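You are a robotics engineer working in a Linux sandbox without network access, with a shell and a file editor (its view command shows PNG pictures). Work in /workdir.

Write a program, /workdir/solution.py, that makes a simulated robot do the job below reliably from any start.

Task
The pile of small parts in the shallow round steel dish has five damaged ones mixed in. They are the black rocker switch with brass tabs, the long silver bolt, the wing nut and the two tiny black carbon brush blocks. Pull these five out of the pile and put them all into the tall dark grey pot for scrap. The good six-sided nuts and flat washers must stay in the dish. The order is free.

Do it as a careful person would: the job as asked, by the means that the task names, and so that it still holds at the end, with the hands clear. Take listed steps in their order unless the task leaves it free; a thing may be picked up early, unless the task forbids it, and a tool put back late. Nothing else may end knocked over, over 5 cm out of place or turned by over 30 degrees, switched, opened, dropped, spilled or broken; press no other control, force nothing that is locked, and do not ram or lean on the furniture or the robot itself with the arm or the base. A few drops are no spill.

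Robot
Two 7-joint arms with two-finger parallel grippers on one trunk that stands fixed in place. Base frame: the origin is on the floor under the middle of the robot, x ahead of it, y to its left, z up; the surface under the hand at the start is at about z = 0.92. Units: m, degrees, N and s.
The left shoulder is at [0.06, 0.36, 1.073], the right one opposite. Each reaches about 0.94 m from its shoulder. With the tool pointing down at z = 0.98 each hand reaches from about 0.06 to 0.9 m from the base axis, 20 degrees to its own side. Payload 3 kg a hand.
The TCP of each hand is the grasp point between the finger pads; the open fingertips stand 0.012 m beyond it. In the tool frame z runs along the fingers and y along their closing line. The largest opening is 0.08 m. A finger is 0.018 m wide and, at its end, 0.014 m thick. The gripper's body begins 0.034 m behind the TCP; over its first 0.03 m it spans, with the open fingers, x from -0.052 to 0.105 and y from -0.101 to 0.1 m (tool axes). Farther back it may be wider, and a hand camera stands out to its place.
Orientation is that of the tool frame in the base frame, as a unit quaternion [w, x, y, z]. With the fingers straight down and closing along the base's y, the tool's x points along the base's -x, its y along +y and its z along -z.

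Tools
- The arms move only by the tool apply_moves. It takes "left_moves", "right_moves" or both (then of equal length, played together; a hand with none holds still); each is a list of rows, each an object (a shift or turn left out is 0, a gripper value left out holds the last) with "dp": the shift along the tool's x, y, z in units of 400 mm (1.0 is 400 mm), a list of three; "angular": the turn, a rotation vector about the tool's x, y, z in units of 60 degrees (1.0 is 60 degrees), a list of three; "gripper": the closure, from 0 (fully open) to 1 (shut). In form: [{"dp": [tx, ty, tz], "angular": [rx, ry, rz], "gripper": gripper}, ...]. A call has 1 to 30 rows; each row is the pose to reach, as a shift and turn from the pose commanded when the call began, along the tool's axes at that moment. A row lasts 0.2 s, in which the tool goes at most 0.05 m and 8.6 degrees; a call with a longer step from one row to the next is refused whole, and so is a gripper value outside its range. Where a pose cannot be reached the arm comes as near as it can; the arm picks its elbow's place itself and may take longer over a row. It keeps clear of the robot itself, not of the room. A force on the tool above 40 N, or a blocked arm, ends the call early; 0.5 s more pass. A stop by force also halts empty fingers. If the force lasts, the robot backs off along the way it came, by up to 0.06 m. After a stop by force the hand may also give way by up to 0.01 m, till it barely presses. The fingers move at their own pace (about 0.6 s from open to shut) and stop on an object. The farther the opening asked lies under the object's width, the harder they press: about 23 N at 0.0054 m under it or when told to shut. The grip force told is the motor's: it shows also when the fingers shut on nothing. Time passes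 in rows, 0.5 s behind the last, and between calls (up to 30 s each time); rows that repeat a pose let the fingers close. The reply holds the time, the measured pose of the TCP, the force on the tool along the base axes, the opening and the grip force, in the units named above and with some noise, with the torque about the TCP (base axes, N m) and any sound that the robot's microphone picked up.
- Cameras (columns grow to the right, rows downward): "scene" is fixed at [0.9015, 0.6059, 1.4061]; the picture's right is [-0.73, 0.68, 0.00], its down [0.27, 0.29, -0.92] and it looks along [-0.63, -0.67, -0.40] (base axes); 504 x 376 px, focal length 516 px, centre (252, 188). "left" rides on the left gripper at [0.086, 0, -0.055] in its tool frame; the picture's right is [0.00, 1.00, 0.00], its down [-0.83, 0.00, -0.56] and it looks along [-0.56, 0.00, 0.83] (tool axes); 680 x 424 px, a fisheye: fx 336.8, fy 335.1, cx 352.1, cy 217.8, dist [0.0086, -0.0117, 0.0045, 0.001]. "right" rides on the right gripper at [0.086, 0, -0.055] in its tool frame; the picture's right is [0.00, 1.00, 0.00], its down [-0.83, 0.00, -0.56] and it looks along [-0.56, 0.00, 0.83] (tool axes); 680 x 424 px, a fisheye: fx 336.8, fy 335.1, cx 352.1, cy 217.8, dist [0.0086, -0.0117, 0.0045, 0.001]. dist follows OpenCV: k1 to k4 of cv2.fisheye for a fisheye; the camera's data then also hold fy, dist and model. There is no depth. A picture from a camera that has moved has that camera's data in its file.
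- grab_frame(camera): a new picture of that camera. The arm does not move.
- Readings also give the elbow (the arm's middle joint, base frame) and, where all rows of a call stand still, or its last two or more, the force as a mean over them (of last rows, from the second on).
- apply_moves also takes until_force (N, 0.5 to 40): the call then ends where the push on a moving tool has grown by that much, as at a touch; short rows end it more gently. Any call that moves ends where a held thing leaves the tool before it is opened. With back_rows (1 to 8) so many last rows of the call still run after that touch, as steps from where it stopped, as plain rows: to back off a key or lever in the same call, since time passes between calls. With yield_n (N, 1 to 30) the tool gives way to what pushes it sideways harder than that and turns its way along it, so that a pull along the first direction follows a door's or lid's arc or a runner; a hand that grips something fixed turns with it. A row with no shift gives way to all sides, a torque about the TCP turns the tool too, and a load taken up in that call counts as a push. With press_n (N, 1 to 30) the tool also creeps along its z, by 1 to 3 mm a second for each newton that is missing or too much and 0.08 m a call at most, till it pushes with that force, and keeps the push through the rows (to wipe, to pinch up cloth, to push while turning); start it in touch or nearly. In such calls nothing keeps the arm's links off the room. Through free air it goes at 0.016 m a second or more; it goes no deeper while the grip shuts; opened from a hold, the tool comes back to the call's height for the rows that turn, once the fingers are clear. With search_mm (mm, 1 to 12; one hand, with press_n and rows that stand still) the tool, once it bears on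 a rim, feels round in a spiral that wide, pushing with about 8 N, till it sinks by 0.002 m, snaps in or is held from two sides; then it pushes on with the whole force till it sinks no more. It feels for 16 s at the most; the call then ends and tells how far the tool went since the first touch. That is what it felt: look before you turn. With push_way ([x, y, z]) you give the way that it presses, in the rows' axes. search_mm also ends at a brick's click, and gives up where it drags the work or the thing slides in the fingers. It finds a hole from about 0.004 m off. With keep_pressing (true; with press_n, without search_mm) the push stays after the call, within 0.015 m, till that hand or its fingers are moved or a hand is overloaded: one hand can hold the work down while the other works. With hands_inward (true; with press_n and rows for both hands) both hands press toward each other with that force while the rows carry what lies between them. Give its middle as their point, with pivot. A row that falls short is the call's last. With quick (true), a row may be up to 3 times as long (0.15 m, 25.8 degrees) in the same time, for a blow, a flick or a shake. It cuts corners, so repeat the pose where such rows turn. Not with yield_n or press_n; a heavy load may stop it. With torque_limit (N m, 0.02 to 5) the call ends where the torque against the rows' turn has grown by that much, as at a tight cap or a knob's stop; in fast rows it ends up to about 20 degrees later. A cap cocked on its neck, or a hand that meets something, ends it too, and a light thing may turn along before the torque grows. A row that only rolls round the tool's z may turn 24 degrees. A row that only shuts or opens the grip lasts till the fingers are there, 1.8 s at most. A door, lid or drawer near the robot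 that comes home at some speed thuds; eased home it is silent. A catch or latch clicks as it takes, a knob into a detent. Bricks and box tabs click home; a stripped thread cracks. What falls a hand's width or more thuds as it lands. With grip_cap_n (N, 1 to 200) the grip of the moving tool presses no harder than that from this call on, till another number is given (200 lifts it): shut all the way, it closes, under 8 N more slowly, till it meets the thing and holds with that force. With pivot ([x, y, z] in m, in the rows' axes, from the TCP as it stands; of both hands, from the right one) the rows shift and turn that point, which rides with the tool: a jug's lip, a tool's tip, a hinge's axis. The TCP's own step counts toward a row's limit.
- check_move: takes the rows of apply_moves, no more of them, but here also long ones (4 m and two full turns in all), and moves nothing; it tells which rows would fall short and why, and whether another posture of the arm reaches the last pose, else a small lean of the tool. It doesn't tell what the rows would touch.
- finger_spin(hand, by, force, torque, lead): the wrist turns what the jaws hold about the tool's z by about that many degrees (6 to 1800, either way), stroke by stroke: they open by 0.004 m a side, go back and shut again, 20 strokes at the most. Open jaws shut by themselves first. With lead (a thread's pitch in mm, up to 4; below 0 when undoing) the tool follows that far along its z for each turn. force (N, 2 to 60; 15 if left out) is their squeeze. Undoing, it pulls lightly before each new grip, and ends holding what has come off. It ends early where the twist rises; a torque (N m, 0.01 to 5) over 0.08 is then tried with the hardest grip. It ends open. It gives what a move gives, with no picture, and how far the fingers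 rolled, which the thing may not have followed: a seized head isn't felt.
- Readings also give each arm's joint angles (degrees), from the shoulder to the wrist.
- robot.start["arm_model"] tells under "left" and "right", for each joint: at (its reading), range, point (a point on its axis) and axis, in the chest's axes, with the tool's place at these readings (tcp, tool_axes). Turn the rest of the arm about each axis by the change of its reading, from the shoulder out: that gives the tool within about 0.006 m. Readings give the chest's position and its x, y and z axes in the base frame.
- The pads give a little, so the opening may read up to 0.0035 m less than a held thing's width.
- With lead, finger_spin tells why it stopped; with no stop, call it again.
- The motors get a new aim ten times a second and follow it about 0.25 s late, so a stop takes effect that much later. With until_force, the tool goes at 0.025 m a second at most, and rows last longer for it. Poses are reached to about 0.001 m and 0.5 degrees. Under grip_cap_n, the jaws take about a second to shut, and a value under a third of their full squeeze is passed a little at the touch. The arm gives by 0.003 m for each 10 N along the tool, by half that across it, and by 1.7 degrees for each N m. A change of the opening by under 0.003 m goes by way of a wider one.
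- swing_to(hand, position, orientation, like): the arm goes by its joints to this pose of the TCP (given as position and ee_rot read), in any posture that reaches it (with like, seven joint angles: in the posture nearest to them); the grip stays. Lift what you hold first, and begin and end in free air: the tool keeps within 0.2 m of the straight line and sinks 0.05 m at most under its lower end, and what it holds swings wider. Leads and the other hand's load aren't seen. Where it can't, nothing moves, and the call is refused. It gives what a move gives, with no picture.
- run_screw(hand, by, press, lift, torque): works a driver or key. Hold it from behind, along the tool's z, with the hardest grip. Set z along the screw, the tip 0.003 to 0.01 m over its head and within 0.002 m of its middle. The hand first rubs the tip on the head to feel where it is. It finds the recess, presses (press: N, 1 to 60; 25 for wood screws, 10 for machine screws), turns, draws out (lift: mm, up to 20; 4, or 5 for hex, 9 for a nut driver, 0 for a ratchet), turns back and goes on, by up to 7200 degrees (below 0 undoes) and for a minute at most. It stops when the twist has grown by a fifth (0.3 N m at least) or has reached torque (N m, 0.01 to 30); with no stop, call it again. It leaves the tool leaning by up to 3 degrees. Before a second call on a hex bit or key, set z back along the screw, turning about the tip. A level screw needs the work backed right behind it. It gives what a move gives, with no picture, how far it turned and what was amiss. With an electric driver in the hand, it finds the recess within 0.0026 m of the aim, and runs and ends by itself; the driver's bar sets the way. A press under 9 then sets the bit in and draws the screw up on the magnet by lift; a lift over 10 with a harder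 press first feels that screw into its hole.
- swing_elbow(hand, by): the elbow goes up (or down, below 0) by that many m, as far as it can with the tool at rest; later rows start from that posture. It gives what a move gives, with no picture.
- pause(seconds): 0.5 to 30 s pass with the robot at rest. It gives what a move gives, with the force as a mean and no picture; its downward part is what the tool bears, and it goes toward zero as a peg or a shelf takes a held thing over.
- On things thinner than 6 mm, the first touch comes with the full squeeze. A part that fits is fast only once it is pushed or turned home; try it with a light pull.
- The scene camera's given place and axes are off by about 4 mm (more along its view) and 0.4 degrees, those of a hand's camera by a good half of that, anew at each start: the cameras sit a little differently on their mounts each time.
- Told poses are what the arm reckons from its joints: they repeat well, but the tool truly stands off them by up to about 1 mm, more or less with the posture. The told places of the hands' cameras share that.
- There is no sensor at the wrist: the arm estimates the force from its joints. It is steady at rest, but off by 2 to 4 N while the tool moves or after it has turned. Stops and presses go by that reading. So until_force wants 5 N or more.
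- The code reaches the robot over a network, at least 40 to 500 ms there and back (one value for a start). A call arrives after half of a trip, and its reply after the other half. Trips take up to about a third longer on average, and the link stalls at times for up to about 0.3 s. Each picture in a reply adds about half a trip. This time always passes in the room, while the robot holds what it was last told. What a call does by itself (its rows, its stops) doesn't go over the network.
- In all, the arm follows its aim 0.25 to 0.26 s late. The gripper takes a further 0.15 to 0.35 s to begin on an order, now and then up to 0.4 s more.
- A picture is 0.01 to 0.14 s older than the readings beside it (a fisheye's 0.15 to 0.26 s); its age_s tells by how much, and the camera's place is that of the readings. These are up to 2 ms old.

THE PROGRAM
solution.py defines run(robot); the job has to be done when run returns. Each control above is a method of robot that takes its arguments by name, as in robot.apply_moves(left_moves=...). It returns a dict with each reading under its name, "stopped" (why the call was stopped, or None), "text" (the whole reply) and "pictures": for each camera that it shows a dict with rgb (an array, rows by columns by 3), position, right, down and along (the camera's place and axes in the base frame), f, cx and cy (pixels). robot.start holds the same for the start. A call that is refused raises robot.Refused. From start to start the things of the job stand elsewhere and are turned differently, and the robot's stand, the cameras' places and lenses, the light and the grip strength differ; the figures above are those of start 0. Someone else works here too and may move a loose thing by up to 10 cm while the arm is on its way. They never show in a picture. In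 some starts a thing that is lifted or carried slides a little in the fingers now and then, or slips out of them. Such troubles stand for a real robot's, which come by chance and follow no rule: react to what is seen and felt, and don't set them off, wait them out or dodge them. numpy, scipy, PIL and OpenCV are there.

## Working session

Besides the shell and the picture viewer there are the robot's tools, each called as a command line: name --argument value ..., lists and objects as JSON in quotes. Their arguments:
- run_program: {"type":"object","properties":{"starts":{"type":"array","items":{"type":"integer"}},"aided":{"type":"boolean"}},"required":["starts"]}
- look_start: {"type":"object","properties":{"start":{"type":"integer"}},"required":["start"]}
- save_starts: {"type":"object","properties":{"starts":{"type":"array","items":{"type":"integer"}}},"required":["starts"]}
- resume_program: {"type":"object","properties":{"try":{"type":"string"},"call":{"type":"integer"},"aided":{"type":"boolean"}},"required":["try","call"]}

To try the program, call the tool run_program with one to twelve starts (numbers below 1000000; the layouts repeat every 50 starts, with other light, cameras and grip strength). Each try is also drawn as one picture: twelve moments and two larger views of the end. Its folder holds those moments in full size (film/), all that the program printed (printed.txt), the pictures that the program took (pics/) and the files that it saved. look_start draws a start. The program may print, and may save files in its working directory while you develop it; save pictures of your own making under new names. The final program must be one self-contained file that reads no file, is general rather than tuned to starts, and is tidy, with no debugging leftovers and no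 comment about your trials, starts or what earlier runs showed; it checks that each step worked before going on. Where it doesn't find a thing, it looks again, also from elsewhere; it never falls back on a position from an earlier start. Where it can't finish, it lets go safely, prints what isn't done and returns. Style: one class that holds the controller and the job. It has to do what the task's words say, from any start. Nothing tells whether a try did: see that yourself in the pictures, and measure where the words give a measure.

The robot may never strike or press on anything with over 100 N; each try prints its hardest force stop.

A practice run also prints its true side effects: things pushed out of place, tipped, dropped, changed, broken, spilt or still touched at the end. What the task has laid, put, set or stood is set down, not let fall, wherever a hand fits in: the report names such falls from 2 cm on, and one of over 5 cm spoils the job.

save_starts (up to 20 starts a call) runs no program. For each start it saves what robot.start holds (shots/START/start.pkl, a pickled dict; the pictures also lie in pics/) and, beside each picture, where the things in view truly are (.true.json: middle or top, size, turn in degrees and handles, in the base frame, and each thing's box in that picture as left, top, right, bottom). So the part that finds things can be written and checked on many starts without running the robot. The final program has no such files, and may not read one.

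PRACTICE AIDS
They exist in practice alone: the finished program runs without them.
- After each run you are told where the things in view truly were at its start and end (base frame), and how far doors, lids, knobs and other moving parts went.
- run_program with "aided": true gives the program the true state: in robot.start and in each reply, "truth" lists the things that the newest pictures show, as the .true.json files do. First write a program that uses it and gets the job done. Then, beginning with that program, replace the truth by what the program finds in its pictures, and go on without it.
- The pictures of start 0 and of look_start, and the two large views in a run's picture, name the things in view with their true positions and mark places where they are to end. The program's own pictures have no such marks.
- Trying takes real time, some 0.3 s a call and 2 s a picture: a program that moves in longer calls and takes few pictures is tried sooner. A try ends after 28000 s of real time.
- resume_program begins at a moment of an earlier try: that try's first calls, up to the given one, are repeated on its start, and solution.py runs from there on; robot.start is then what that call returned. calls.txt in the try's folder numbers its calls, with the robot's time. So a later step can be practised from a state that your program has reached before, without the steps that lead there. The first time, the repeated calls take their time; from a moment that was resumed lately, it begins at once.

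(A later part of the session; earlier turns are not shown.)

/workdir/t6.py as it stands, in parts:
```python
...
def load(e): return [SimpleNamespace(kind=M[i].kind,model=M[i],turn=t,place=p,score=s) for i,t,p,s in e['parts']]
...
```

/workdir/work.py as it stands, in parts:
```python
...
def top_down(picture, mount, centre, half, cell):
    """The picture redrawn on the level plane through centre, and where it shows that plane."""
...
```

run_program --starts '[7,2,5,8,21,32,14,38]' --aided true

```text
start 7: the program ran to its end; ended at 915 s after 401 calls; force stops 0; side effects: none; picture: runs/019_start7/film.png
truly, at the start (base frame, m): spare switch middle [0.602, -0.23, 0.941], turned 90.0 degrees; steel quench pot middle [0.666, 0.18, 0.968], turned -92.0 degrees; bolt middle [0.669, -0.198, 0.943], turned 88.0 degrees; worn carbon brush middle [0.586, -0.226, 0.941], turned 91.0 degrees; used carbon brush middle [0.592, -0.167, 0.942], turned 90.0 degrees; wing nut middle [0.572, -0.2, 0.944], turned 90.0 degrees; spare switch rocker middle [0.613, -0.23, 0.941], turned to -10.0 degrees (shut -10.0, open 10.0); nut middle [0.638, -0.245, 0.938], turned 90.0 degrees; nut middle [0.619, -0.212, 0.938], turned 90.0 degrees; washer middle [0.632, -0.156, 0.935], turned 90.0 degrees; washer middle [0.65, -0.214, 0.935], turned 90.0 degrees; steel parts dish middle [0.62, -0.2, 0.941], turned 90.0 degrees; nut middle [0.619, -0.188, 0.938], turned 90.0 degrees
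truly, at the end (base frame, m): spare switch middle [0.659, 0.16, 0.931], turned -11.0 degrees; steel quench pot middle [0.666, 0.18, 0.968], turned -92.0 degrees; bolt middle [0.67, 0.187, 0.933], turned 131.0 degrees; worn carbon brush middle [0.651, 0.185, 0.927], turned 167.0 degrees; wing nut middle [0.645, 0.189, 0.936], turned -80.0 degrees
truly, parts that move: spare switch rocker turns from -10 (shut) to 10 (open) degrees: -10 at the start, -10 to -10 on the way, -10 at the end; brush box flap turns from 0 (shut) to 130 (open) degrees: -0 at the start, -0 to -0 on the way, -0 at the end; combination pliers handle turns from 0 (shut) to 32 (open) degrees: 0 at the start, 0 to 0 on the way, 0 at the end; diagonal pliers handle turns from 0 (shut) to 32 (open) degrees: 0 at the start, 0 to 0 on the way, 0 at the end
Done: the five damaged parts are in the pot.
+win64 DROP +bru16 dragbol dragbol +bol15 +swi49 +bru33 Mspa Mbol Mwor Mbol Mwor Muse Fwas Fwas Fwas slip !!win28 Fwas +win29 | clock 914.9 cpu 243

start 2: the program ran to its end; ended at 952 s after 357 calls; force stops 0; side effects: none; picture: runs/019_start2/film.png
truly, at the start (base frame, m): spare switch middle [0.452, -0.08, 0.941], turned 90.0 degrees; steel quench pot middle [0.466, 0.315, 0.968], turned -62.0 degrees; bolt middle [0.519, -0.048, 0.943], turned 88.0 degrees; worn carbon brush middle [0.436, -0.076, 0.941], turned 91.0 degrees; used carbon brush middle [0.442, -0.017, 0.942], turned 90.0 degrees; wing nut middle [0.422, -0.05, 0.944], turned 90.0 degrees; nut middle [0.488, -0.095, 0.938], turned 90.0 degrees; spare switch rocker middle [0.463, -0.08, 0.941], turned to -10.0 degrees (shut -10.0, open 10.0); washer middle [0.5, -0.064, 0.935], turned 90.0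 degrees; nut middle [0.469, -0.062, 0.938], turned 90.0 degrees; pin spanner middle [0.681, 0.093, 0.924], turned 96.0 degrees; steel parts dish middle [0.47, -0.05, 0.941], turned 90.0 degrees; nut middle [0.469, -0.038, 0.938], turned 90.0 degrees; washer middle [0.5, -0.036, 0.935], turned 90.0 degrees; washer middle [0.482, -0.006, 0.935], turned 90.0 degrees; dusting brush middle [0.61, -0.41, 0.928], turned 98.0 degrees
truly, at the end (base frame, m): steel quench pot middle [0.466, 0.315, 0.968], turned -62.0 degrees; used carbon brush middle [0.483, 0.268, 0.923], turned 46.0 degrees; steel flat bar middle [0.54, -0.51, 0.924], turned 90.0 degrees
truly, parts that move: spare switch rocker turns from -10 (shut) to 10 (open) degrees: -10 at the start, -10 to -10 on the way, -10 at the end; top right small parts cabinet drawer slides from 0 (shut) to 125 (open) mm: 0 at the start, 0 to 0 on the way, 0 at the end; middle right small parts cabinet drawer slides from 0 (shut) to 125 (open) mm: 0 at the start, 0 to 0 on the way, 0 at the end; bottom right small parts cabinet drawer slides from 0 (shut) to 125 (open) mm: 0 at the start, 0 to 0 on the way, 0 at the end; middle middle small parts cabinet drawer slides from 0 (shut) to 125 (open) mm: 0 at the start, 0 to 0 on the way, 0 at the end; combination pliers handle turns from 0 (shut) to 32 (open) degrees: 0 at the start, 0 to 0 on the way, 0 at the end; brush box flap turns from 0 (shut) to 130 (open) degrees: -0 at the start, -0 to -0 on the way, -0 at the end
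Giving up: dev time limit
Not done; not seen to reach the pot: brush
+win62 +bru16 DROP dragbol +bol17 +swi47 +bru26 Mspa Mbol Mwor Mwin Mbol Mwin Mbol Mwor Mspa dragbru Mbol Mwin dragbru | clock 951.7 cpu 246

start 5: the program ran to its end; ended at 615 s after 290 calls; force stops 0; side effects: none; picture: runs/019_start5/film.png
truly, at the start (base frame, m): spare switch middle [0.452, -0.08, 0.941], turned 90.0 degrees; steel quench pot middle [0.613, 0.236, 0.968], turned 104.0 degrees; bolt middle [0.519, -0.048, 0.943], turned 88.0 degrees; worn carbon brush middle [0.436, -0.077, 0.941], turned 91.0 degrees; used carbon brush middle [0.442, -0.017, 0.942], turned 90.0 degrees; wing nut middle [0.422, -0.05, 0.944], turned 90.0 degrees; dusting brush middle [0.61, -0.41, 0.928], turned 98.0 degrees; flat screwdriver middle [0.708, -0.183, 0.93], turned -70.0 degrees; nut middle [0.488, -0.095, 0.938], turned 90.0 degrees; spare switch rocker middle [0.462, -0.081, 0.941], turned to -10.0 degrees (shut -10.0, open 10.0); washer middle [0.5, -0.064, 0.935], turned 90.0 degrees; nut middle [0.469, -0.062, 0.938], turned 90.0 degrees; washer middle [0.5, -0.036, 0.935], turned 90.0 degrees; steel flat bar middle [0.54, -0.51, 0.924], turned 90.0 degrees; steel parts dish middle [0.47, -0.05, 0.941], turned 90.0 degrees; brush box flap middle [0.75, -0.075, 0.936], turned to -0.0 degrees (shut 0.0, open 130.0)
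truly, at the end (base frame, m): steel quench pot middle [0.613, 0.236, 0.968], turned 104.0 degrees; steel flat bar middle [0.54, -0.51, 0.924], turned 90.0 degrees
truly, parts that move: spare switch rocker turns from -10 (shut) to 10 (open) degrees: -10 at the start, -10 to -10 on the way, -10 at the end; brush box flap turns from 0 (shut) to 130 (open) degrees: -0 at the start, -0 to -0 on the way, -0 at the end; middle right small parts cabinet drawer slides from 0 (shut) to 125 (open) mm: 0 at the start, 0 to 0 on the way, 0 at the end; bottom right small parts cabinet drawer slides from 0 (shut) to 125 (open) mm: 0 at the start, 0 to 0 on the way, 0 at the end; middle middle small parts cabinet drawer slides from 0 (shut) to 125 (open) mm: 0 at the start, 0 to 0 on the way, 0 at the end; combination pliers handle turns from 0 (shut) to 32 (open) degrees: 0 at the start, 0 to 0 on the way, 0 at the end; diagonal pliers handle turns from 0 (shut) to 32 (open) degrees: 0 at the start, 0 to 0 on the way, 0 at the end
Done: the five damaged parts are in the pot.
+win60 +bru15 DROP dragbol +bol21 +swi49 +bru35 Mspa Mbol Mspa Mbol Mwin Mwor Mwin Mspa Mbol Mwin +bru32 | clock 614.7 cpu 175

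start 8: the program ran to its end; ended at 711 s after 325 calls; force stops 0; side effects: none; picture: runs/019_start8/film.png
truly, at the start (base frame, m): spare switch middle [0.502, -0.03, 0.941], turned 90.0 degrees; steel quench pot middle [0.435, 0.418, 0.968], turned 103.0 degrees; bolt middle [0.569, 0.002, 0.943], turned 88.0 degrees; worn carbon brush middle [0.486, -0.027, 0.941], turned 91.0 degrees; used carbon brush middle [0.492, 0.033, 0.942], turned 90.0 degrees; wing nut middle [0.472, 0.0, 0.944], turned 90.0 degrees; nut middle [0.538, -0.045, 0.938], turned 90.0 degrees; spare switch rocker middle [0.512, -0.031, 0.941], turned to -10.0 degrees (shut -10.0, open 10.0); nut middle [0.519, -0.012, 0.938], turned 90.0 degrees; washer middle [0.55, -0.014, 0.935], turned 90.0 degrees; steel parts dish middle [0.52, 0.0, 0.941], turned 90.0 degrees; nut middle [0.519, 0.012, 0.938], turned 90.0 degrees; washer middle [0.55, 0.014, 0.935], turned 90.0 degrees; dusting brush middle [0.66, -0.36, 0.928], turned 98.0 degrees; washer middle [0.532, 0.044, 0.935], turned 90.0 degrees; flat screwdriver middle [0.758, -0.133, 0.93], turned -70.0 degrees
truly, at the end (base frame, m): steel quench pot middle [0.435, 0.418, 0.968], turned 103.0 degrees
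truly, parts that move: spare switch rocker turns from -10 (shut) to 10 (open) degrees: -10 at the start, -10 to -10 on the way, -10 at the end; top right small parts cabinet drawer slides from 0 (shut) to 125 (open) mm: 0 at the start, 0 to 0 on the way, 0 at the end; middle right small parts cabinet drawer slides from 0 (shut) to 125 (open) mm: 0 at the start, 0 to 0 on the way, 0 at the end; bottom right small parts cabinet drawer slides from 0 (shut) to 125 (open) mm: 0 at the start, 0 to 0 on the way, 0 at the end; middle middle small parts cabinet drawer slides from 0 (shut) to 125 (open) mm: 0 at the start, 0 to 0 on the way, 0 at the end; bottom middle small parts cabinet drawer slides from 0 (shut) to 125 (open) mm: 0 at the start, 0 to 0 on the way, 0 at the end; combination pliers handle turns from 0 (shut) to 32 (open) degrees: 0 at the start, 0 to 0 on the way, 0 at the end; brush box flap turns from 0 (shut) to 130 (open) degrees: -0 at the start, -0 to -0 on the way, -0 at the end
Done: the five damaged parts are in the pot.
+win64 +bru16 dragbol +bol15 +swi50 DROP +bru33 Mbol Mwor Muse Mwin Mbol Mwor Mwin +swi8 | clock 710.5 cpu 191

start 21: the program ran to its end; ended at 930 s after 441 calls; force stops 0; side effects: none; picture: runs/019_start21/film.png
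truly, at the start (base frame, m): spare switch middle [0.452, -0.13, 0.941], turned 90.0 degrees; steel quench pot middle [0.297, 0.072, 0.968], turned -67.0 degrees; bolt middle [0.519, -0.098, 0.943], turned 88.0 degrees; worn carbon brush middle [0.436, -0.127, 0.941], turned 91.0 degrees; used carbon brush middle [0.442, -0.067, 0.942], turned 90.0 degrees; wing nut middle [0.422, -0.1, 0.944], turned 90.0 degrees; dusting brush middle [0.61, -0.46, 0.928], turned 98.0 degrees; flat screwdriver middle [0.708, -0.233, 0.93], turned -70.0 degrees; nut middle [0.488, -0.145, 0.938], turned 90.0 degrees; washer middle [0.482, -0.056, 0.935], turned 90.0 degrees; steel flat bar middle [0.54, -0.56, 0.924], turned 90.0 degrees; nut middle [0.469, -0.088, 0.938], turned 90.0 degrees; spare switch rocker middle [0.462, -0.131, 0.941], turned to -10.0 degrees (shut -10.0, open 10.0); washer middle [0.5, -0.086, 0.935], turned 90.0 degrees; washer middle [0.5, -0.114, 0.935], turned 90.0 degrees; steel parts dish middle [0.47, -0.1, 0.941], turned 90.0 degrees
truly, at the end (base frame, m): steel quench pot middle [0.297, 0.072, 0.968], turned -67.0 degrees; bolt middle [0.348, 0.027, 0.929], turned 89.0 degrees; top right small parts cabinet drawer middle [0.35, -0.694, 1.089], slid to 0.0 (shut 0.0, open 0.125); middle right small parts cabinet drawer middle [0.35, -0.694, 1.018], slid to 0.0 (shut 0.0, open 0.125); bottom right small parts cabinet drawer middle [0.35, -0.694, 0.948], slid to 0.0 (shut 0.0, open 0.125)
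truly, parts that move: spare switch rocker turns from -10 (shut) to 10 (open) degrees: -10 at the start, -10 to -10 on the way, -10 at the end; top right small parts cabinet drawer slides from 0 (shut) to 125 (open) mm: 0 at the start, 0 to 0 on the way, 0 at the end; middle right small parts cabinet drawer slides from 0 (shut) to 125 (open) mm: 0 at the start, 0 to 0 on the way, 0 at the end; bottom right small parts cabinet drawer slides from 0 (shut) to 125 (open) mm: 0 at the start, 0 to 0 on the way, 0 at the end; brush box flap turns from 0 (shut) to 130 (open) degrees: -0 at the start, -0 to -0 on the way, -0 at the end
Giving up: dev time limit
Not done; not seen to reach the pot: bolt
+win66 slip lost +bru15 dragbol +bol22 DROP +swi48 +bru35 Mspa Mbol +win42 Mspa Mbol Mwin Mwor Mspa Mwor Muse Mwin Fwas Fwas Fwas Mspa Mwor Muse Mwin Mspa Mbol Mwin Mwor Muse Mspa Mwor Muse Mwin Mspa Mwor Muse Mwin | clock 929.6 cpu 316

start 32: the program ran to its end; ended at 922 s after 409 calls; force stops 0; side effects: none; picture: runs/019_start32/film.png
truly, at the start (base frame, m): spare switch middle [0.502, -0.08, 0.941], turned 90.0 degrees; steel quench pot middle [0.53, 0.102, 0.968], turned -164.0 degrees; bolt middle [0.569, -0.048, 0.943], turned 88.0 degrees; worn carbon brush middle [0.486, -0.076, 0.941], turned 91.0 degrees; used carbon brush middle [0.492, -0.017, 0.942], turned 90.0 degrees; wing nut middle [0.472, -0.05, 0.944], turned 90.0 degrees; pin spanner middle [0.731, 0.093, 0.924], turned 96.0 degrees; washer middle [0.532, -0.006, 0.935], turned 90.0 degrees; grinder plug middle [0.81, 0.259, 0.933], turned 110.0 degrees; dusting brush middle [0.66, -0.41, 0.928], turned 98.0 degrees; combination pliers handle middle [0.797, 0.366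, 0.929], turned to 0.0 degrees (shut 0.0, open 32.0); washer middle [0.55, -0.036, 0.935], turned 90.0 degrees; nut middle [0.519, -0.038, 0.938], turned 90.0 degrees; combination pliers middle [0.782, 0.394, 0.929], turned -2.0 degrees; steel parts dish middle [0.52, -0.05, 0.941], turned 90.0 degrees; nut middle [0.519, -0.062, 0.938], turned 90.0 degrees
truly, at the end (base frame, m): spare switch middle [0.526, 0.114, 0.937], turned 119.0 degrees; steel quench pot middle [0.53, 0.102, 0.968], turned -164.0 degrees; used carbon brush middle [0.5, 0.044, 0.923], turned 84.0 degrees; wing nut middle [0.541, 0.111, 0.934], turned 107.0 degrees
truly, parts that move: combination pliers handle turns from 0 (shut) to 32 (open) degrees: 0 at the start, 0 to 0 on the way, 0 at the end; top right small parts cabinet drawer slides from 0 (shut) to 125 (open) mm: 0 at the start, 0 to 0 on the way, 0 at the end; middle right small parts cabinet drawer slides from 0 (shut) to 125 (open) mm: 0 at the start, 0 to 0 on the way, 0 at the end; top middle small parts cabinet drawer slides from 0 (shut) to 125 (open) mm: 0 at the start, 0 to 0 on the way, 0 at the end; bottom right small parts cabinet drawer slides from 0 (shut) to 125 (open) mm: 0 at the start, 0 to 0 on the way, 0 at the end; middle middle small parts cabinet drawer slides from 0 (shut) to 125 (open) mm: 0 at the start, 0 to 0 on the way, 0 at the end; spare switch rocker turns from -10 (shut) to 10 (open) degrees: -10 at the start, -10 to -10 on the way, -10 at the end; brush box flap turns from 0 (shut) to 130 (open) degrees: -0 at the start, -0 to -0 on the way, -0 at the end
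Giving up: dev time limit
Not done; not seen to reach the pot: brush
+win74 dragbol !!bol51 +bol47 +bru25 DROP +swi48 +bru23 Mspa Mbol Mwor stop dragbru Mbol Mwor dragbru Mbol Mwor stop dragbru Mbol Mwor dragbru Mbol Mwor dragbru Mbol Mwor | clock 922.4 cpu 278

start 14: the program ran to its end; ended at 538 s after 250 calls; force stops 0; side effects: none; picture: runs/019_start14/film.png
truly, at the start (base frame, m): spare switch middle [0.452, -0.13, 0.941], turned 90.0 degrees; steel quench pot middle [0.572, 0.164, 0.968], turned 148.0 degrees; bolt middle [0.519, -0.098, 0.943], turned 88.0 degrees; worn carbon brush middle [0.436, -0.127, 0.941], turned 91.0 degrees; used carbon brush middle [0.442, -0.067, 0.942], turned 90.0 degrees; wing nut middle [0.422, -0.1, 0.944], turned 90.0 degrees; pin spanner middle [0.681, 0.043, 0.924], turned 96.0 degrees; washer middle [0.482, -0.056, 0.935], turned 90.0 degrees; nut middle [0.488, -0.145, 0.938], turned 90.0 degrees; spare switch rocker middle [0.462, -0.131, 0.941], turned to -10.0 degrees (shut -10.0, open 10.0); grinder plug middle [0.76, 0.209, 0.933], turned 110.0 degrees; washer middle [0.5, -0.086, 0.935], turned 90.0 degrees; nut middle [0.469, -0.112, 0.938], turned 90.0 degrees; washer middle [0.5, -0.114, 0.935], turned 90.0 degrees; nut middle [0.469, -0.088, 0.938], turned 90.0 degrees; steel parts dish middle [0.47, -0.1, 0.941], turned 90.0 degrees
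truly, at the end (base frame, m): steel quench pot middle [0.572, 0.164, 0.968], turned 148.0 degrees
truly, parts that move: spare switch rocker turns from -10 (shut) to 10 (open) degrees: -10 at the start, -10 to -10 on the way, -10 at the end; top right small parts cabinet drawer slides from 0 (shut) to 125 (open) mm: 0 at the start, 0 to 0 on the way, 0 at the end; middle right small parts cabinet drawer slides from 0 (shut) to 125 (open) mm: 0 at the start, 0 to 0 on the way, 0 at the end; bottom right small parts cabinet drawer slides from 0 (shut) to 125 (open) mm: 0 at the start, 0 to 0 on the way, 0 at the end; combination pliers handle turns from 0 (shut) to 32 (open) degrees: 0 at the start, 0 to 0 on the way, 0 at the end; brush box flap turns from 0 (shut) to 130 (open) degrees: -0 at the start, -0 to -0 on the way, -0 at the end
Done: the five damaged parts are in the pot.
+win62 DROP +bru15 dragbol +bol19 +swi47 +bru34 Mbol Mwor +win30 | clock 538.0 cpu 135

start 38: the program ran to its end; ended at 571 s after 266 calls; force stops 0; side effects: none; picture: runs/019_start38/film.png
truly, at the start (base frame, m): spare switch middle [0.452, -0.03, 0.941], turned 90.0 degrees; steel quench pot middle [0.41, 0.382, 0.968], turned 121.0 degrees; bolt middle [0.519, 0.002, 0.943], turned 88.0 degrees; worn carbon brush middle [0.436, -0.027, 0.941], turned 91.0 degrees; used carbon brush middle [0.442, 0.033, 0.942], turned 90.0 degrees; wing nut middle [0.422, 0.0, 0.944], turned 90.0 degrees; nut middle [0.488, -0.045, 0.938], turned 90.0 degrees; washer middle [0.5, -0.014, 0.935], turned 90.0 degrees; nut middle [0.469, -0.012, 0.938], turned 90.0 degrees; steel parts dish middle [0.47, 0.0, 0.941], turned 90.0 degrees; washer middle [0.5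, 0.014, 0.935], turned 90.0 degrees; nut middle [0.469, 0.012, 0.938], turned 90.0 degrees; washer middle [0.482, 0.044, 0.935], turned 90.0 degrees; flat screwdriver middle [0.708, -0.133, 0.93], turned -70.0 degrees; dusting brush middle [0.61, -0.36, 0.928], turned 98.0 degrees; pin spanner middle [0.681, 0.143, 0.924], turned 96.0 degrees
truly, at the end (base frame, m): steel quench pot middle [0.41, 0.382, 0.968], turned 120.0 degrees; steel flat bar middle [0.54, -0.46, 0.924], turned 90.0 degrees
truly, parts that move: middle right small parts cabinet drawer slides from 0 (shut) to 125 (open) mm: 0 at the start, 0 to 0 on the way, 0 at the end; bottom right small parts cabinet drawer slides from 0 (shut) to 125 (open) mm: 0 at the start, 0 to 0 on the way, 0 at the end; middle middle small parts cabinet drawer slides from 0 (shut) to 125 (open) mm: 0 at the start, 0 to 0 on the way, 0 at the end; combination pliers handle turns from 0 (shut) to 32 (open) degrees: 0 at the start, 0 to 0 on the way, 0 at the end; brush box flap turns from 0 (shut) to 130 (open) degrees: -0 at the start, -0 to -0 on the way, -0 at the end; spare switch rocker turns from -10 (shut) to 10 (open) degrees: -10 at the start, -10 to -10 on the way, -10 at the end; bottom middle small parts cabinet drawer slides from 0 (shut) to 125 (open) mm: 0 at the start, 0 to 0 on the way, 0 at the end
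Done: the five damaged parts are in the pot.
+win67 DROP +bru16 dragbol dragbol +bol19 +swi49 +bru34 stop +win43 | clock 571.3 cpu 151
```

```bash
cd /workdir; for s in 7 2 5 8 21 32 14 38; do echo "== $s"; grep -A7 "plan bolt.*WAY" runs/019_start$s/notes.txt | grep -E "WAY|press|survey|STOP" | sed -E 's/\[[0-9. ]{40,}\]//; s/(was|nut)[0-9]+ ?//g' | cut -c1-170; done
```

```text
== 7
   plan bolt     0.71 at [41.3  6.2 11.6] ang [49.  3. -3.] op 0.0 sl -0.01 WAY [-9.  0.]  | 
   press [42.3  6.1 11.5] F [-2.0, -0.6, 3.8] 218.0
   press [34.1  6.4 12.4] F [1.8, 0.1, 6.4] 219.7
survey r pot [ 45. 380.] 3 call 108 t 241.6 at [0. 0.] swi50[-16,-30,7] bru30[-34,-27,7] bol33[47,1,7]
   plan bolt     0.72 at [38.7  0.2 12.5] ang [89.  4.  4.] op 1.0 sl 0.01 WAY [-9.  0.]  | 
   press [39.5  0.2 12.6] F [0.1, -0.4, 5.7] 277.6
   press [31.4  0.1 12.7] F [0.5, -0.1, 5.8] 279.4
survey r pot [ 45. 380.] 4 call 130 t 300.6 at [0. 0.] swi45[-16,-30,7] bru28[-34,-27,7] bol30[40,1,7]
== 2
   plan bolt     0.75 at [40.   2.6 12.1] ang [-95.  -4.  -1.] op 1.4 sl 0.02 WAY [-9.  0.]  | 
   press [39.9  2.4 12. ] F [-0.7, 0.8, 5.6] 232.5
   press [31.7  3.2 12.4] F [0.2, 1.5, 5.5] 234.6
survey l pot [ -4. 365.] 3 call 106 t 260.6 at [0. 0.] swi41[-16,-30,7] bol28[42,2,7] bru22[-34,-27,7]
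== 5
   plan bolt     0.71 at [39.8  2.5 12.4] ang [-106.   -5.   -3.] op 0.0 sl -0.00 WAY [-9.  0.]  | 
   press [39.5  2.  12. ] F [-1.6, 1.6, 5.0] 191.5
   press [31.3  1.7 12. ] F [1.6, -1.3, 3.1] 193.2
survey l pot [143. 286.] 3 call 103 t 213.9 at [0. 0.] swi40[-16,-30,7] bol34[42,2,7] bru23[-34,-27,7]
== 8
   plan bolt     0.72 at [42.5 -1.8 12.3] ang [-64.  -1.  -8.] op 0.1 sl -0.00 WAY [-9.  0.]  | 
   press [42.4 -1.7 12.2] F [0.1, 0.4, 5.1] 210.7
   press [33.4 -1.8 12.4] F [2.4, 1.5, 4.6] 212.4
survey l pot [-85. 418.] 3 call 109 t 233.9 at [0. 0.] swi39[-16,-30,6] bol28[40,2,7] bru23[-34,-27,6]
== 21
   plan bolt     0.70 at [40.   4.1 11.6] ang [-105.   -5.   -0.] op 0.0 sl -0.00 WAY [-9.  0.]  | 
   press [39.8  4.2 11.9] F [-0.1, 2.3, 6.3] 185.9
   press [31.8  4.3 12.1] F [2.6, 0.7, 4.8] 187.5
survey l pot [-174.  172.] 3 call 102 t 207.7 at [0. 0.] swi42[-16,-30,7] bol34[43,2,8] bru22[-34,-27,7]
== 32
   plan bolt     0.84 at [41.  -1.5 12.2] ang [-46.  -0.  -6.] op 0.3 sl -0.01 WAY [-8.  4.]  | 
   press [41.  -1.2 12.2] F [0.0, 0.4, 5.5] 135.4
   press [33.9  3.  12.5] F [1.6, -0.4, 7.0] 137.1
survey l pot [ 10. 152.] 2 call 77 t 156.1 at [0. 0.] swi47[-16,-30,7] bru40[-28,33,8] bol38[44,6,7] bru26[-34,-27,7]
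== 14
   plan bolt     0.70 at [39.9  1.2 12.2] ang [-100.   -5.   -1.] op 0.2 sl 0.00 WAY [-9.  0.]  | 
   press [39.9  0.9 12.2] F [-1.8, 1.0, 5.1] 195.8
   press [31.6  0.4 12.5] F [0.7, -0.9, 2.5] 197.5
survey l pot [102. 265.] 3 call 103 t 218.2 at [0. 0.] swi49[-16,-30,7] bol37[42,1,8] bru28[-34,-26,7]
== 38
   plan bolt     0.71 at [39.6  1.8 11.3] ang [-86.  -5.   4.] op 1.3 sl 0.02 WAY [-9.  0.]  | 
   press [39.8  1.7 11.9] F [1.2, 1.0, 5.7] 189.6
   press [31.4  1.5 12.7] F [3.4, -1.2, 3.1] 191.2
survey l pot [-60. 383.] 3 call 103 t 211.9 at [0. 0.] swi47[-16,-30,7] bol36[48,1,8] bru24[-34,-27,7]
   plan bolt     0.73 at [40.2  8.1 12.2] ang [-148.   -5.    2.] op 4.2 sl 0.00 WAY [-9.  0.]  | contact 0.05
   press [39.8  8.7 12.5] F [0.6, -0.6, 6.1] 251.1
   press [31.7  8.4 12.5] F [2.7, -1.4, 6.3] 252.7
survey l pot [-60. 383.] 4 call 126 t 271.5 at [0. 0.] swi45[-16,-30,7] bol36[42,1,8] bru25[-34,-27,7]
```

```bash
cd /workdir; for s in 2 32; do echo "== $s"; awk '/^survey/{n++} n>=7' runs/019_start$s/notes.txt | grep -v "see " | sed -E 's/(was|nut)[0-9]+ ?//g; s/MISS:(spar|bolt|wing)\[[^]]*\]//g' | cut -c1-250 | head -32; done
```

```text
== 2
survey l pot [ -4. 366.] 6 call 198 t 497.6 at [0. 0.] 
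survey l pot [ -4. 366.] 7 call 210 t 531.3 at [ -9. 314.] bru13[13,318,-11]   MISS:worn[-7, 372, -5] 
survey l pot [ -4. 366.] 8 call 226 t 569.1 at [ -4. 366.] swi35[-27,373,-2] bru21[-7,373,-4]  
survey l pot [ -4. 366.] 9 call 238 t 600.9 at [106. 314.] 
survey l pot [ -4. 366.] 10 call 250 t 631.9 at [ 49. 413.]  MISS:worn[-7, 372, -5]
survey l pot [ -4. 366.] 11 call 262 t 664.0 at [-66. 413.] 
survey l pot [ -4. 366.] 12 call 274 t 695.6 at [-124.  314.] 
survey l pot [ -4. 366.] 13 call 286 t 727.4 at [-66. 214.] 
survey l pot [ -4. 366.] 14 call 298 t 759.9 at [ 49. 214.] 
   plan brush    11.03 at [ 20.  316.8  -0.6] ang [-125.   40.  -10.] op 14.9 sl 0.31 w 10.0/10.0 | hold 3.64 entry 0.05 rims 6.96 lean 0.35
   plan brush    1.89 at [ 58.2 307.1  -7.6] ang [-98.  26.  -1.] op 78.6 sl 0.38 WAY [ -0. -45.] [ 3.2  8.8 18.5 23.7 30.1 23.1 12.7  3.9  0.8  0.7  0.8  1.7] | contact 0.39 rims 0.10 lean 0.17
   press [ 59.  307.6  -7.9] F [-1.6, -1.9, 1.0] 796.7
   press [ 60.4 271.4  -9.8] F [-2.2, 14.7, 15.8] 801.7
   short [ 1.3  8.7 -1.9  2.2  0.5  1.4] [-92.1, -15.4, 115.5, 132.4, -14.9, 50.2, -61.9]
   short [-1.3 -6.2 -3.8 -2.1 -0.5 -1.1] [-90.0, -12.4, 114.0, 131.4, -16.5, 53.3, -62.7]
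  drag brush call 307
survey l pot [ -4. 366.] 15 call 321 t 829.5 at [0. 0.] 
survey l pot [ -4. 366.] 16 call 333 t 863.9 at [ 13. 295.] bru21[13,318,-11]  
   plan brush    11.08 at [ 18.4 315.6  -4. ] ang [-125.   37.  -12.] op 20.5 sl 0.40 w 10.0/10.0 | hold 2.93 entry 0.16 push 0.09 ground 0.13 rims 7.41 lean 0.33
   plan brush    1.82 at [-23.4 278.9  -8.1] ang [-47.  25.   0.] op 78.1 sl -0.14 WAY [ -0. -45.] [ 3.4  5.5 19.6 24.7 23.4 23.  12.4  2.5  0.8  0.7  0.8  1.7] | contact 0.37 rims 0.10 lean 0.14
   press [-22.9 279.1  -8.4] F [0.6, 0.1, 4.6] 899.5
   press [-26.  239.5  -9.9] F [-6.9, 11.6, 12.7] 904.5
  drag brush call 342
survey l pot [ -4. 366.] 17 call 355 t 930.2 at [0. 0.] 
== 32
survey l pot [ 11. 152.] 6 call 194 t 395.1 at [0. 0.] bru35[-34,-27,8] 
   plan brush    0.24 at [-33.4 -20.9   2.1] ang [-90.   5.  -0.] op 11.8 sl -0.14 w 6.0/6.0 | hold 0.08 entry 0.06
   shut 4.7 at [-33.3 -21.3   2.5] F [-1.0, -0.9, -0.7]
  pick brush 0.24 OK 4.7 call 203
  deliver True call 212
survey l pot [ 10. 152.] 7 call 224 t 457.0 at [0. 0.] 
survey l pot [ 10. 152.] 8 call 236 t 484.6 at [-8. 96.] bru17[-8,93,-5]   MISS:worn[-6, 132, -7]
   plan brush    8.16 at [-13.2 104.9  10.7] ang [-87.  39.  14.] op 8.4 sl -0.00 w 3.8/3.8 | hold 5.14 rims 2.67 lean 0.33
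   plan brush    1.78 at [-57.5  93.4   0. ] ang [-89.  19.   1.] op 79.8 sl -0.40 WAY [-45.   0.] [ 7.  14.6 22.8 23.1 11.2  2.5  0.6  0.8  8.2 15.4 12.3  6.8] | contact 0.34 rims 0.25 lean 0.11
   STOP call 243 t 516.0 stopped in row 9 (left hand): the force on the tool changed by as much as was asked; the c [459.8  36.7 952.3] op 0.0799
   short [-2.1 -2.3  6.7 -0.1 -0.2 -0.3] [-25.9, 32.2, 75.6, 120.6, -45.3, 74.5, -16.1]
  drag brush call 244
survey l pot [ 11. 153.] 9 call 258 t 537.3 at [0. 0.] 
survey l pot [ 11. 153.] 10 call 270 t 564.0 at [-31.  93.] bru17[-8,93,-6]  MISS:worn[-5, 133, -7]
   plan brush    8.30 at [ -8.1 103.6  10.9] ang [-94.  40.  12.] op 15.3 sl -0.14 w 3.8/3.8 | hold 5.45 rims 2.48 lean 0.35
   plan brush    1.87 at [-57.7  98.   -4.1] ang [-95.  15.   6.] op 79.3 sl -0.32 WAY [-45.   0.] [ 5.2 15.3 22.7 23.  11.4  1.9  0.6  0.8  8.8 14.3 12.3  5.3] | contact 0.36 rims 0.27 lean 0.08 tried 0.06
   press [-56.9  97.9  -4.1] F [-0.8, 4.8, 4.6] 598.2
   press [-99.2  98.8  -7.1] F [5.6, 1.7, 5.4] 602.8
  drag brush call 279
survey l pot [ 10. 153.] 11 call 293 t 624.5 at [0. 0.] 
survey l pot [ 10. 153.] 12 call 305 t 652.6 at [-31.  93.] bru26[-20,93,-10]  MISS:worn[-6, 133, -7]
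   plan brush    10.57 at [-29.5  92.7  -7.6] ang [172.  36.   0.] op 10.9 sl 0.29 w 3.4/3.4 | hold 4.27 ground 0.05 rims 5.93 lean 0.27
   plan brush    1.72 at [-70.1  97.7  -7.8] ang [-99.  12.   1.] op 78.0 sl -0.24 WAY [-45.   0.] [11.3 18.5 22.8 23.2  8.9  1.3  0.5  0.9  3.1 18.  25.8 13.7] | contact 0.41 rims 0.24 lean 0.05
   STOP call 312 t 681.6 stopped in row 10 (left hand): the force on the tool changed by as much as was asked; the  [446.8  43.5 945. ] op 0.0799
   short [-2.  -0.9  6.8  0.3  0.1  0.3] [-35.9, 27.5, 81.1, 129.5, -43.8, 61.2, -25.9]
  drag brush call 313
survey l pot [ 10. 153.] 13 call 327 t 702.7 at [0. 0.] 
survey l pot [ 10. 153.] 14 call 339 t 731.5 at [-42.  93.] bru19[-20,94,-11]  MISS:worn[-6, 133, -7]
   plan brush    10.47 at [-21.7  89.7  -7.4] ang [-72.  17.  10.] op 17.8 sl -0.40 w 10.0/10.0 | hold 2.15 entry 0.13 ground 0.32 rims 7.70 lean 0.12
   plan brush    1.84 at [-70.5 105.2  -8.3] ang [-103.   13.    2.] op 78.4 sl -0.40 WAY [-45.   0.] [10.6 22.9 22.9 23.2  9.   1.5  0.5  0.8  3.2 13.3 25.5 13.5] | contact 0.49 rims 0.15 lean 0.08 end 0.07
   press [-70.3 105.4  -9.3] F [-2.6, -0.8, 3.8] 764.1
   press [-112.9  106.3  -11. ] F [4.9, 1.5, 5.0] 768.7
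```

```bash
cd /workdir; awk '/^survey/{n++} n>=7' runs/019_start21/notes.txt | grep -E "^survey|pick|STOP" | sed -E 's/(was|nut)[0-9]+ ?//g; s/MISS:(spar|worn|used|wing)\[[^]]*\]//g' | cut -c1-200 | head -16
cat > t7.py <<'E'
import pickle,sys
from work import *
rows=[]
for f,k in [a.split(':') for a in sys.argv[1:]]:
    e=pickle.load(open(f'runs/{f}/log.pkl','rb'))[int(k)]
    ims=[]
    for p in e['pics']:
        im,seen=top_down(p,e['mount'],[*e['centre'],e['level']+4],80,.55)
        im=(im*(0.5+0.5*seen[...,None])).clip(0,255).astype(np.uint8)[::-1,::-1]
        ims.append(im)
    rows.append(np.hstack(ims))
cv2.imwrite('v/t7.png',np.vstack(rows)[...,::-1])
E
grep -n "^survey" runs/019_start21/notes.txt | grep "MISS:bolt\[-1[0-9][0-9], 12" | cut -c1-60 | head -2
```

```text
survey l pot [-174.  173.] 6 call 187 t 389.0 at [0. 0.] 
survey l pot [-174.  173.] 7 call 199 t 417.6 at [-123.  125.] win36[-96,133,-8]  MISS:bolt[-122, 127, -5]
  pick wing nut 0.43 OK 7.8 call 208
survey l pot [-174.  172.] 8 call 228 t 476.0 at [0. 0.] 
survey l pot [-174.  172.] 9 call 240 t 501.0 at [-122.  125.]  MISS:bolt[-122, 127, -5] 
survey l pot [-173.  172.] 10 call 256 t 531.0 at [-173.  172.] swi27[-172,162,-2] bru37[-174,199,-6]/5.0 win36[-146,167,-2] 
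survey l pot [-173.  172.] 11 call 268 t 554.2 at [-175.  174.]    
survey l pot [-173.  172.] 12 call 280 t 580.4 at [ -7. 125.] 
survey l pot [-173.  172.] 13 call 292 t 605.4 at [-65. 224.] FALSE:FALSE:FALSE:
survey l pot [-173.  172.] 14 call 304 t 631.4 at [-180.  224.]    
survey l pot [-173.  172.] 15 call 316 t 657.0 at [-237.  125.] 
survey l pot [-173.  172.] 16 call 328 t 682.6 at [-180.   25.] 
survey l pot [-173.  172.] 17 call 340 t 708.5 at [-65.  25.] 
survey l pot [-174.  172.] 18 call 352 t 734.5 at [0. 0.] 
survey l pot [-174.  172.] 19 call 364 t 761.7 at [-123.  125.]  MISS:bolt[-122, 127, -5] 
survey l pot [-173.  172.] 20 call 380 t 792.0 at [-173.  172.] swi33[-172,162,-2] win36[-146,167,-2]  
70:survey l pot [-174.  173.] 7 call 199 t 417.6 at [-123.  
79:survey l pot [-174.  172.] 9 call 240 t 501.0 at [-122.  
```

```bash
cd /workdir; python3 t7.py 019_start21:9 019_start2:7 019_start32:8 019_start21:10
```

```text
(no output)
```

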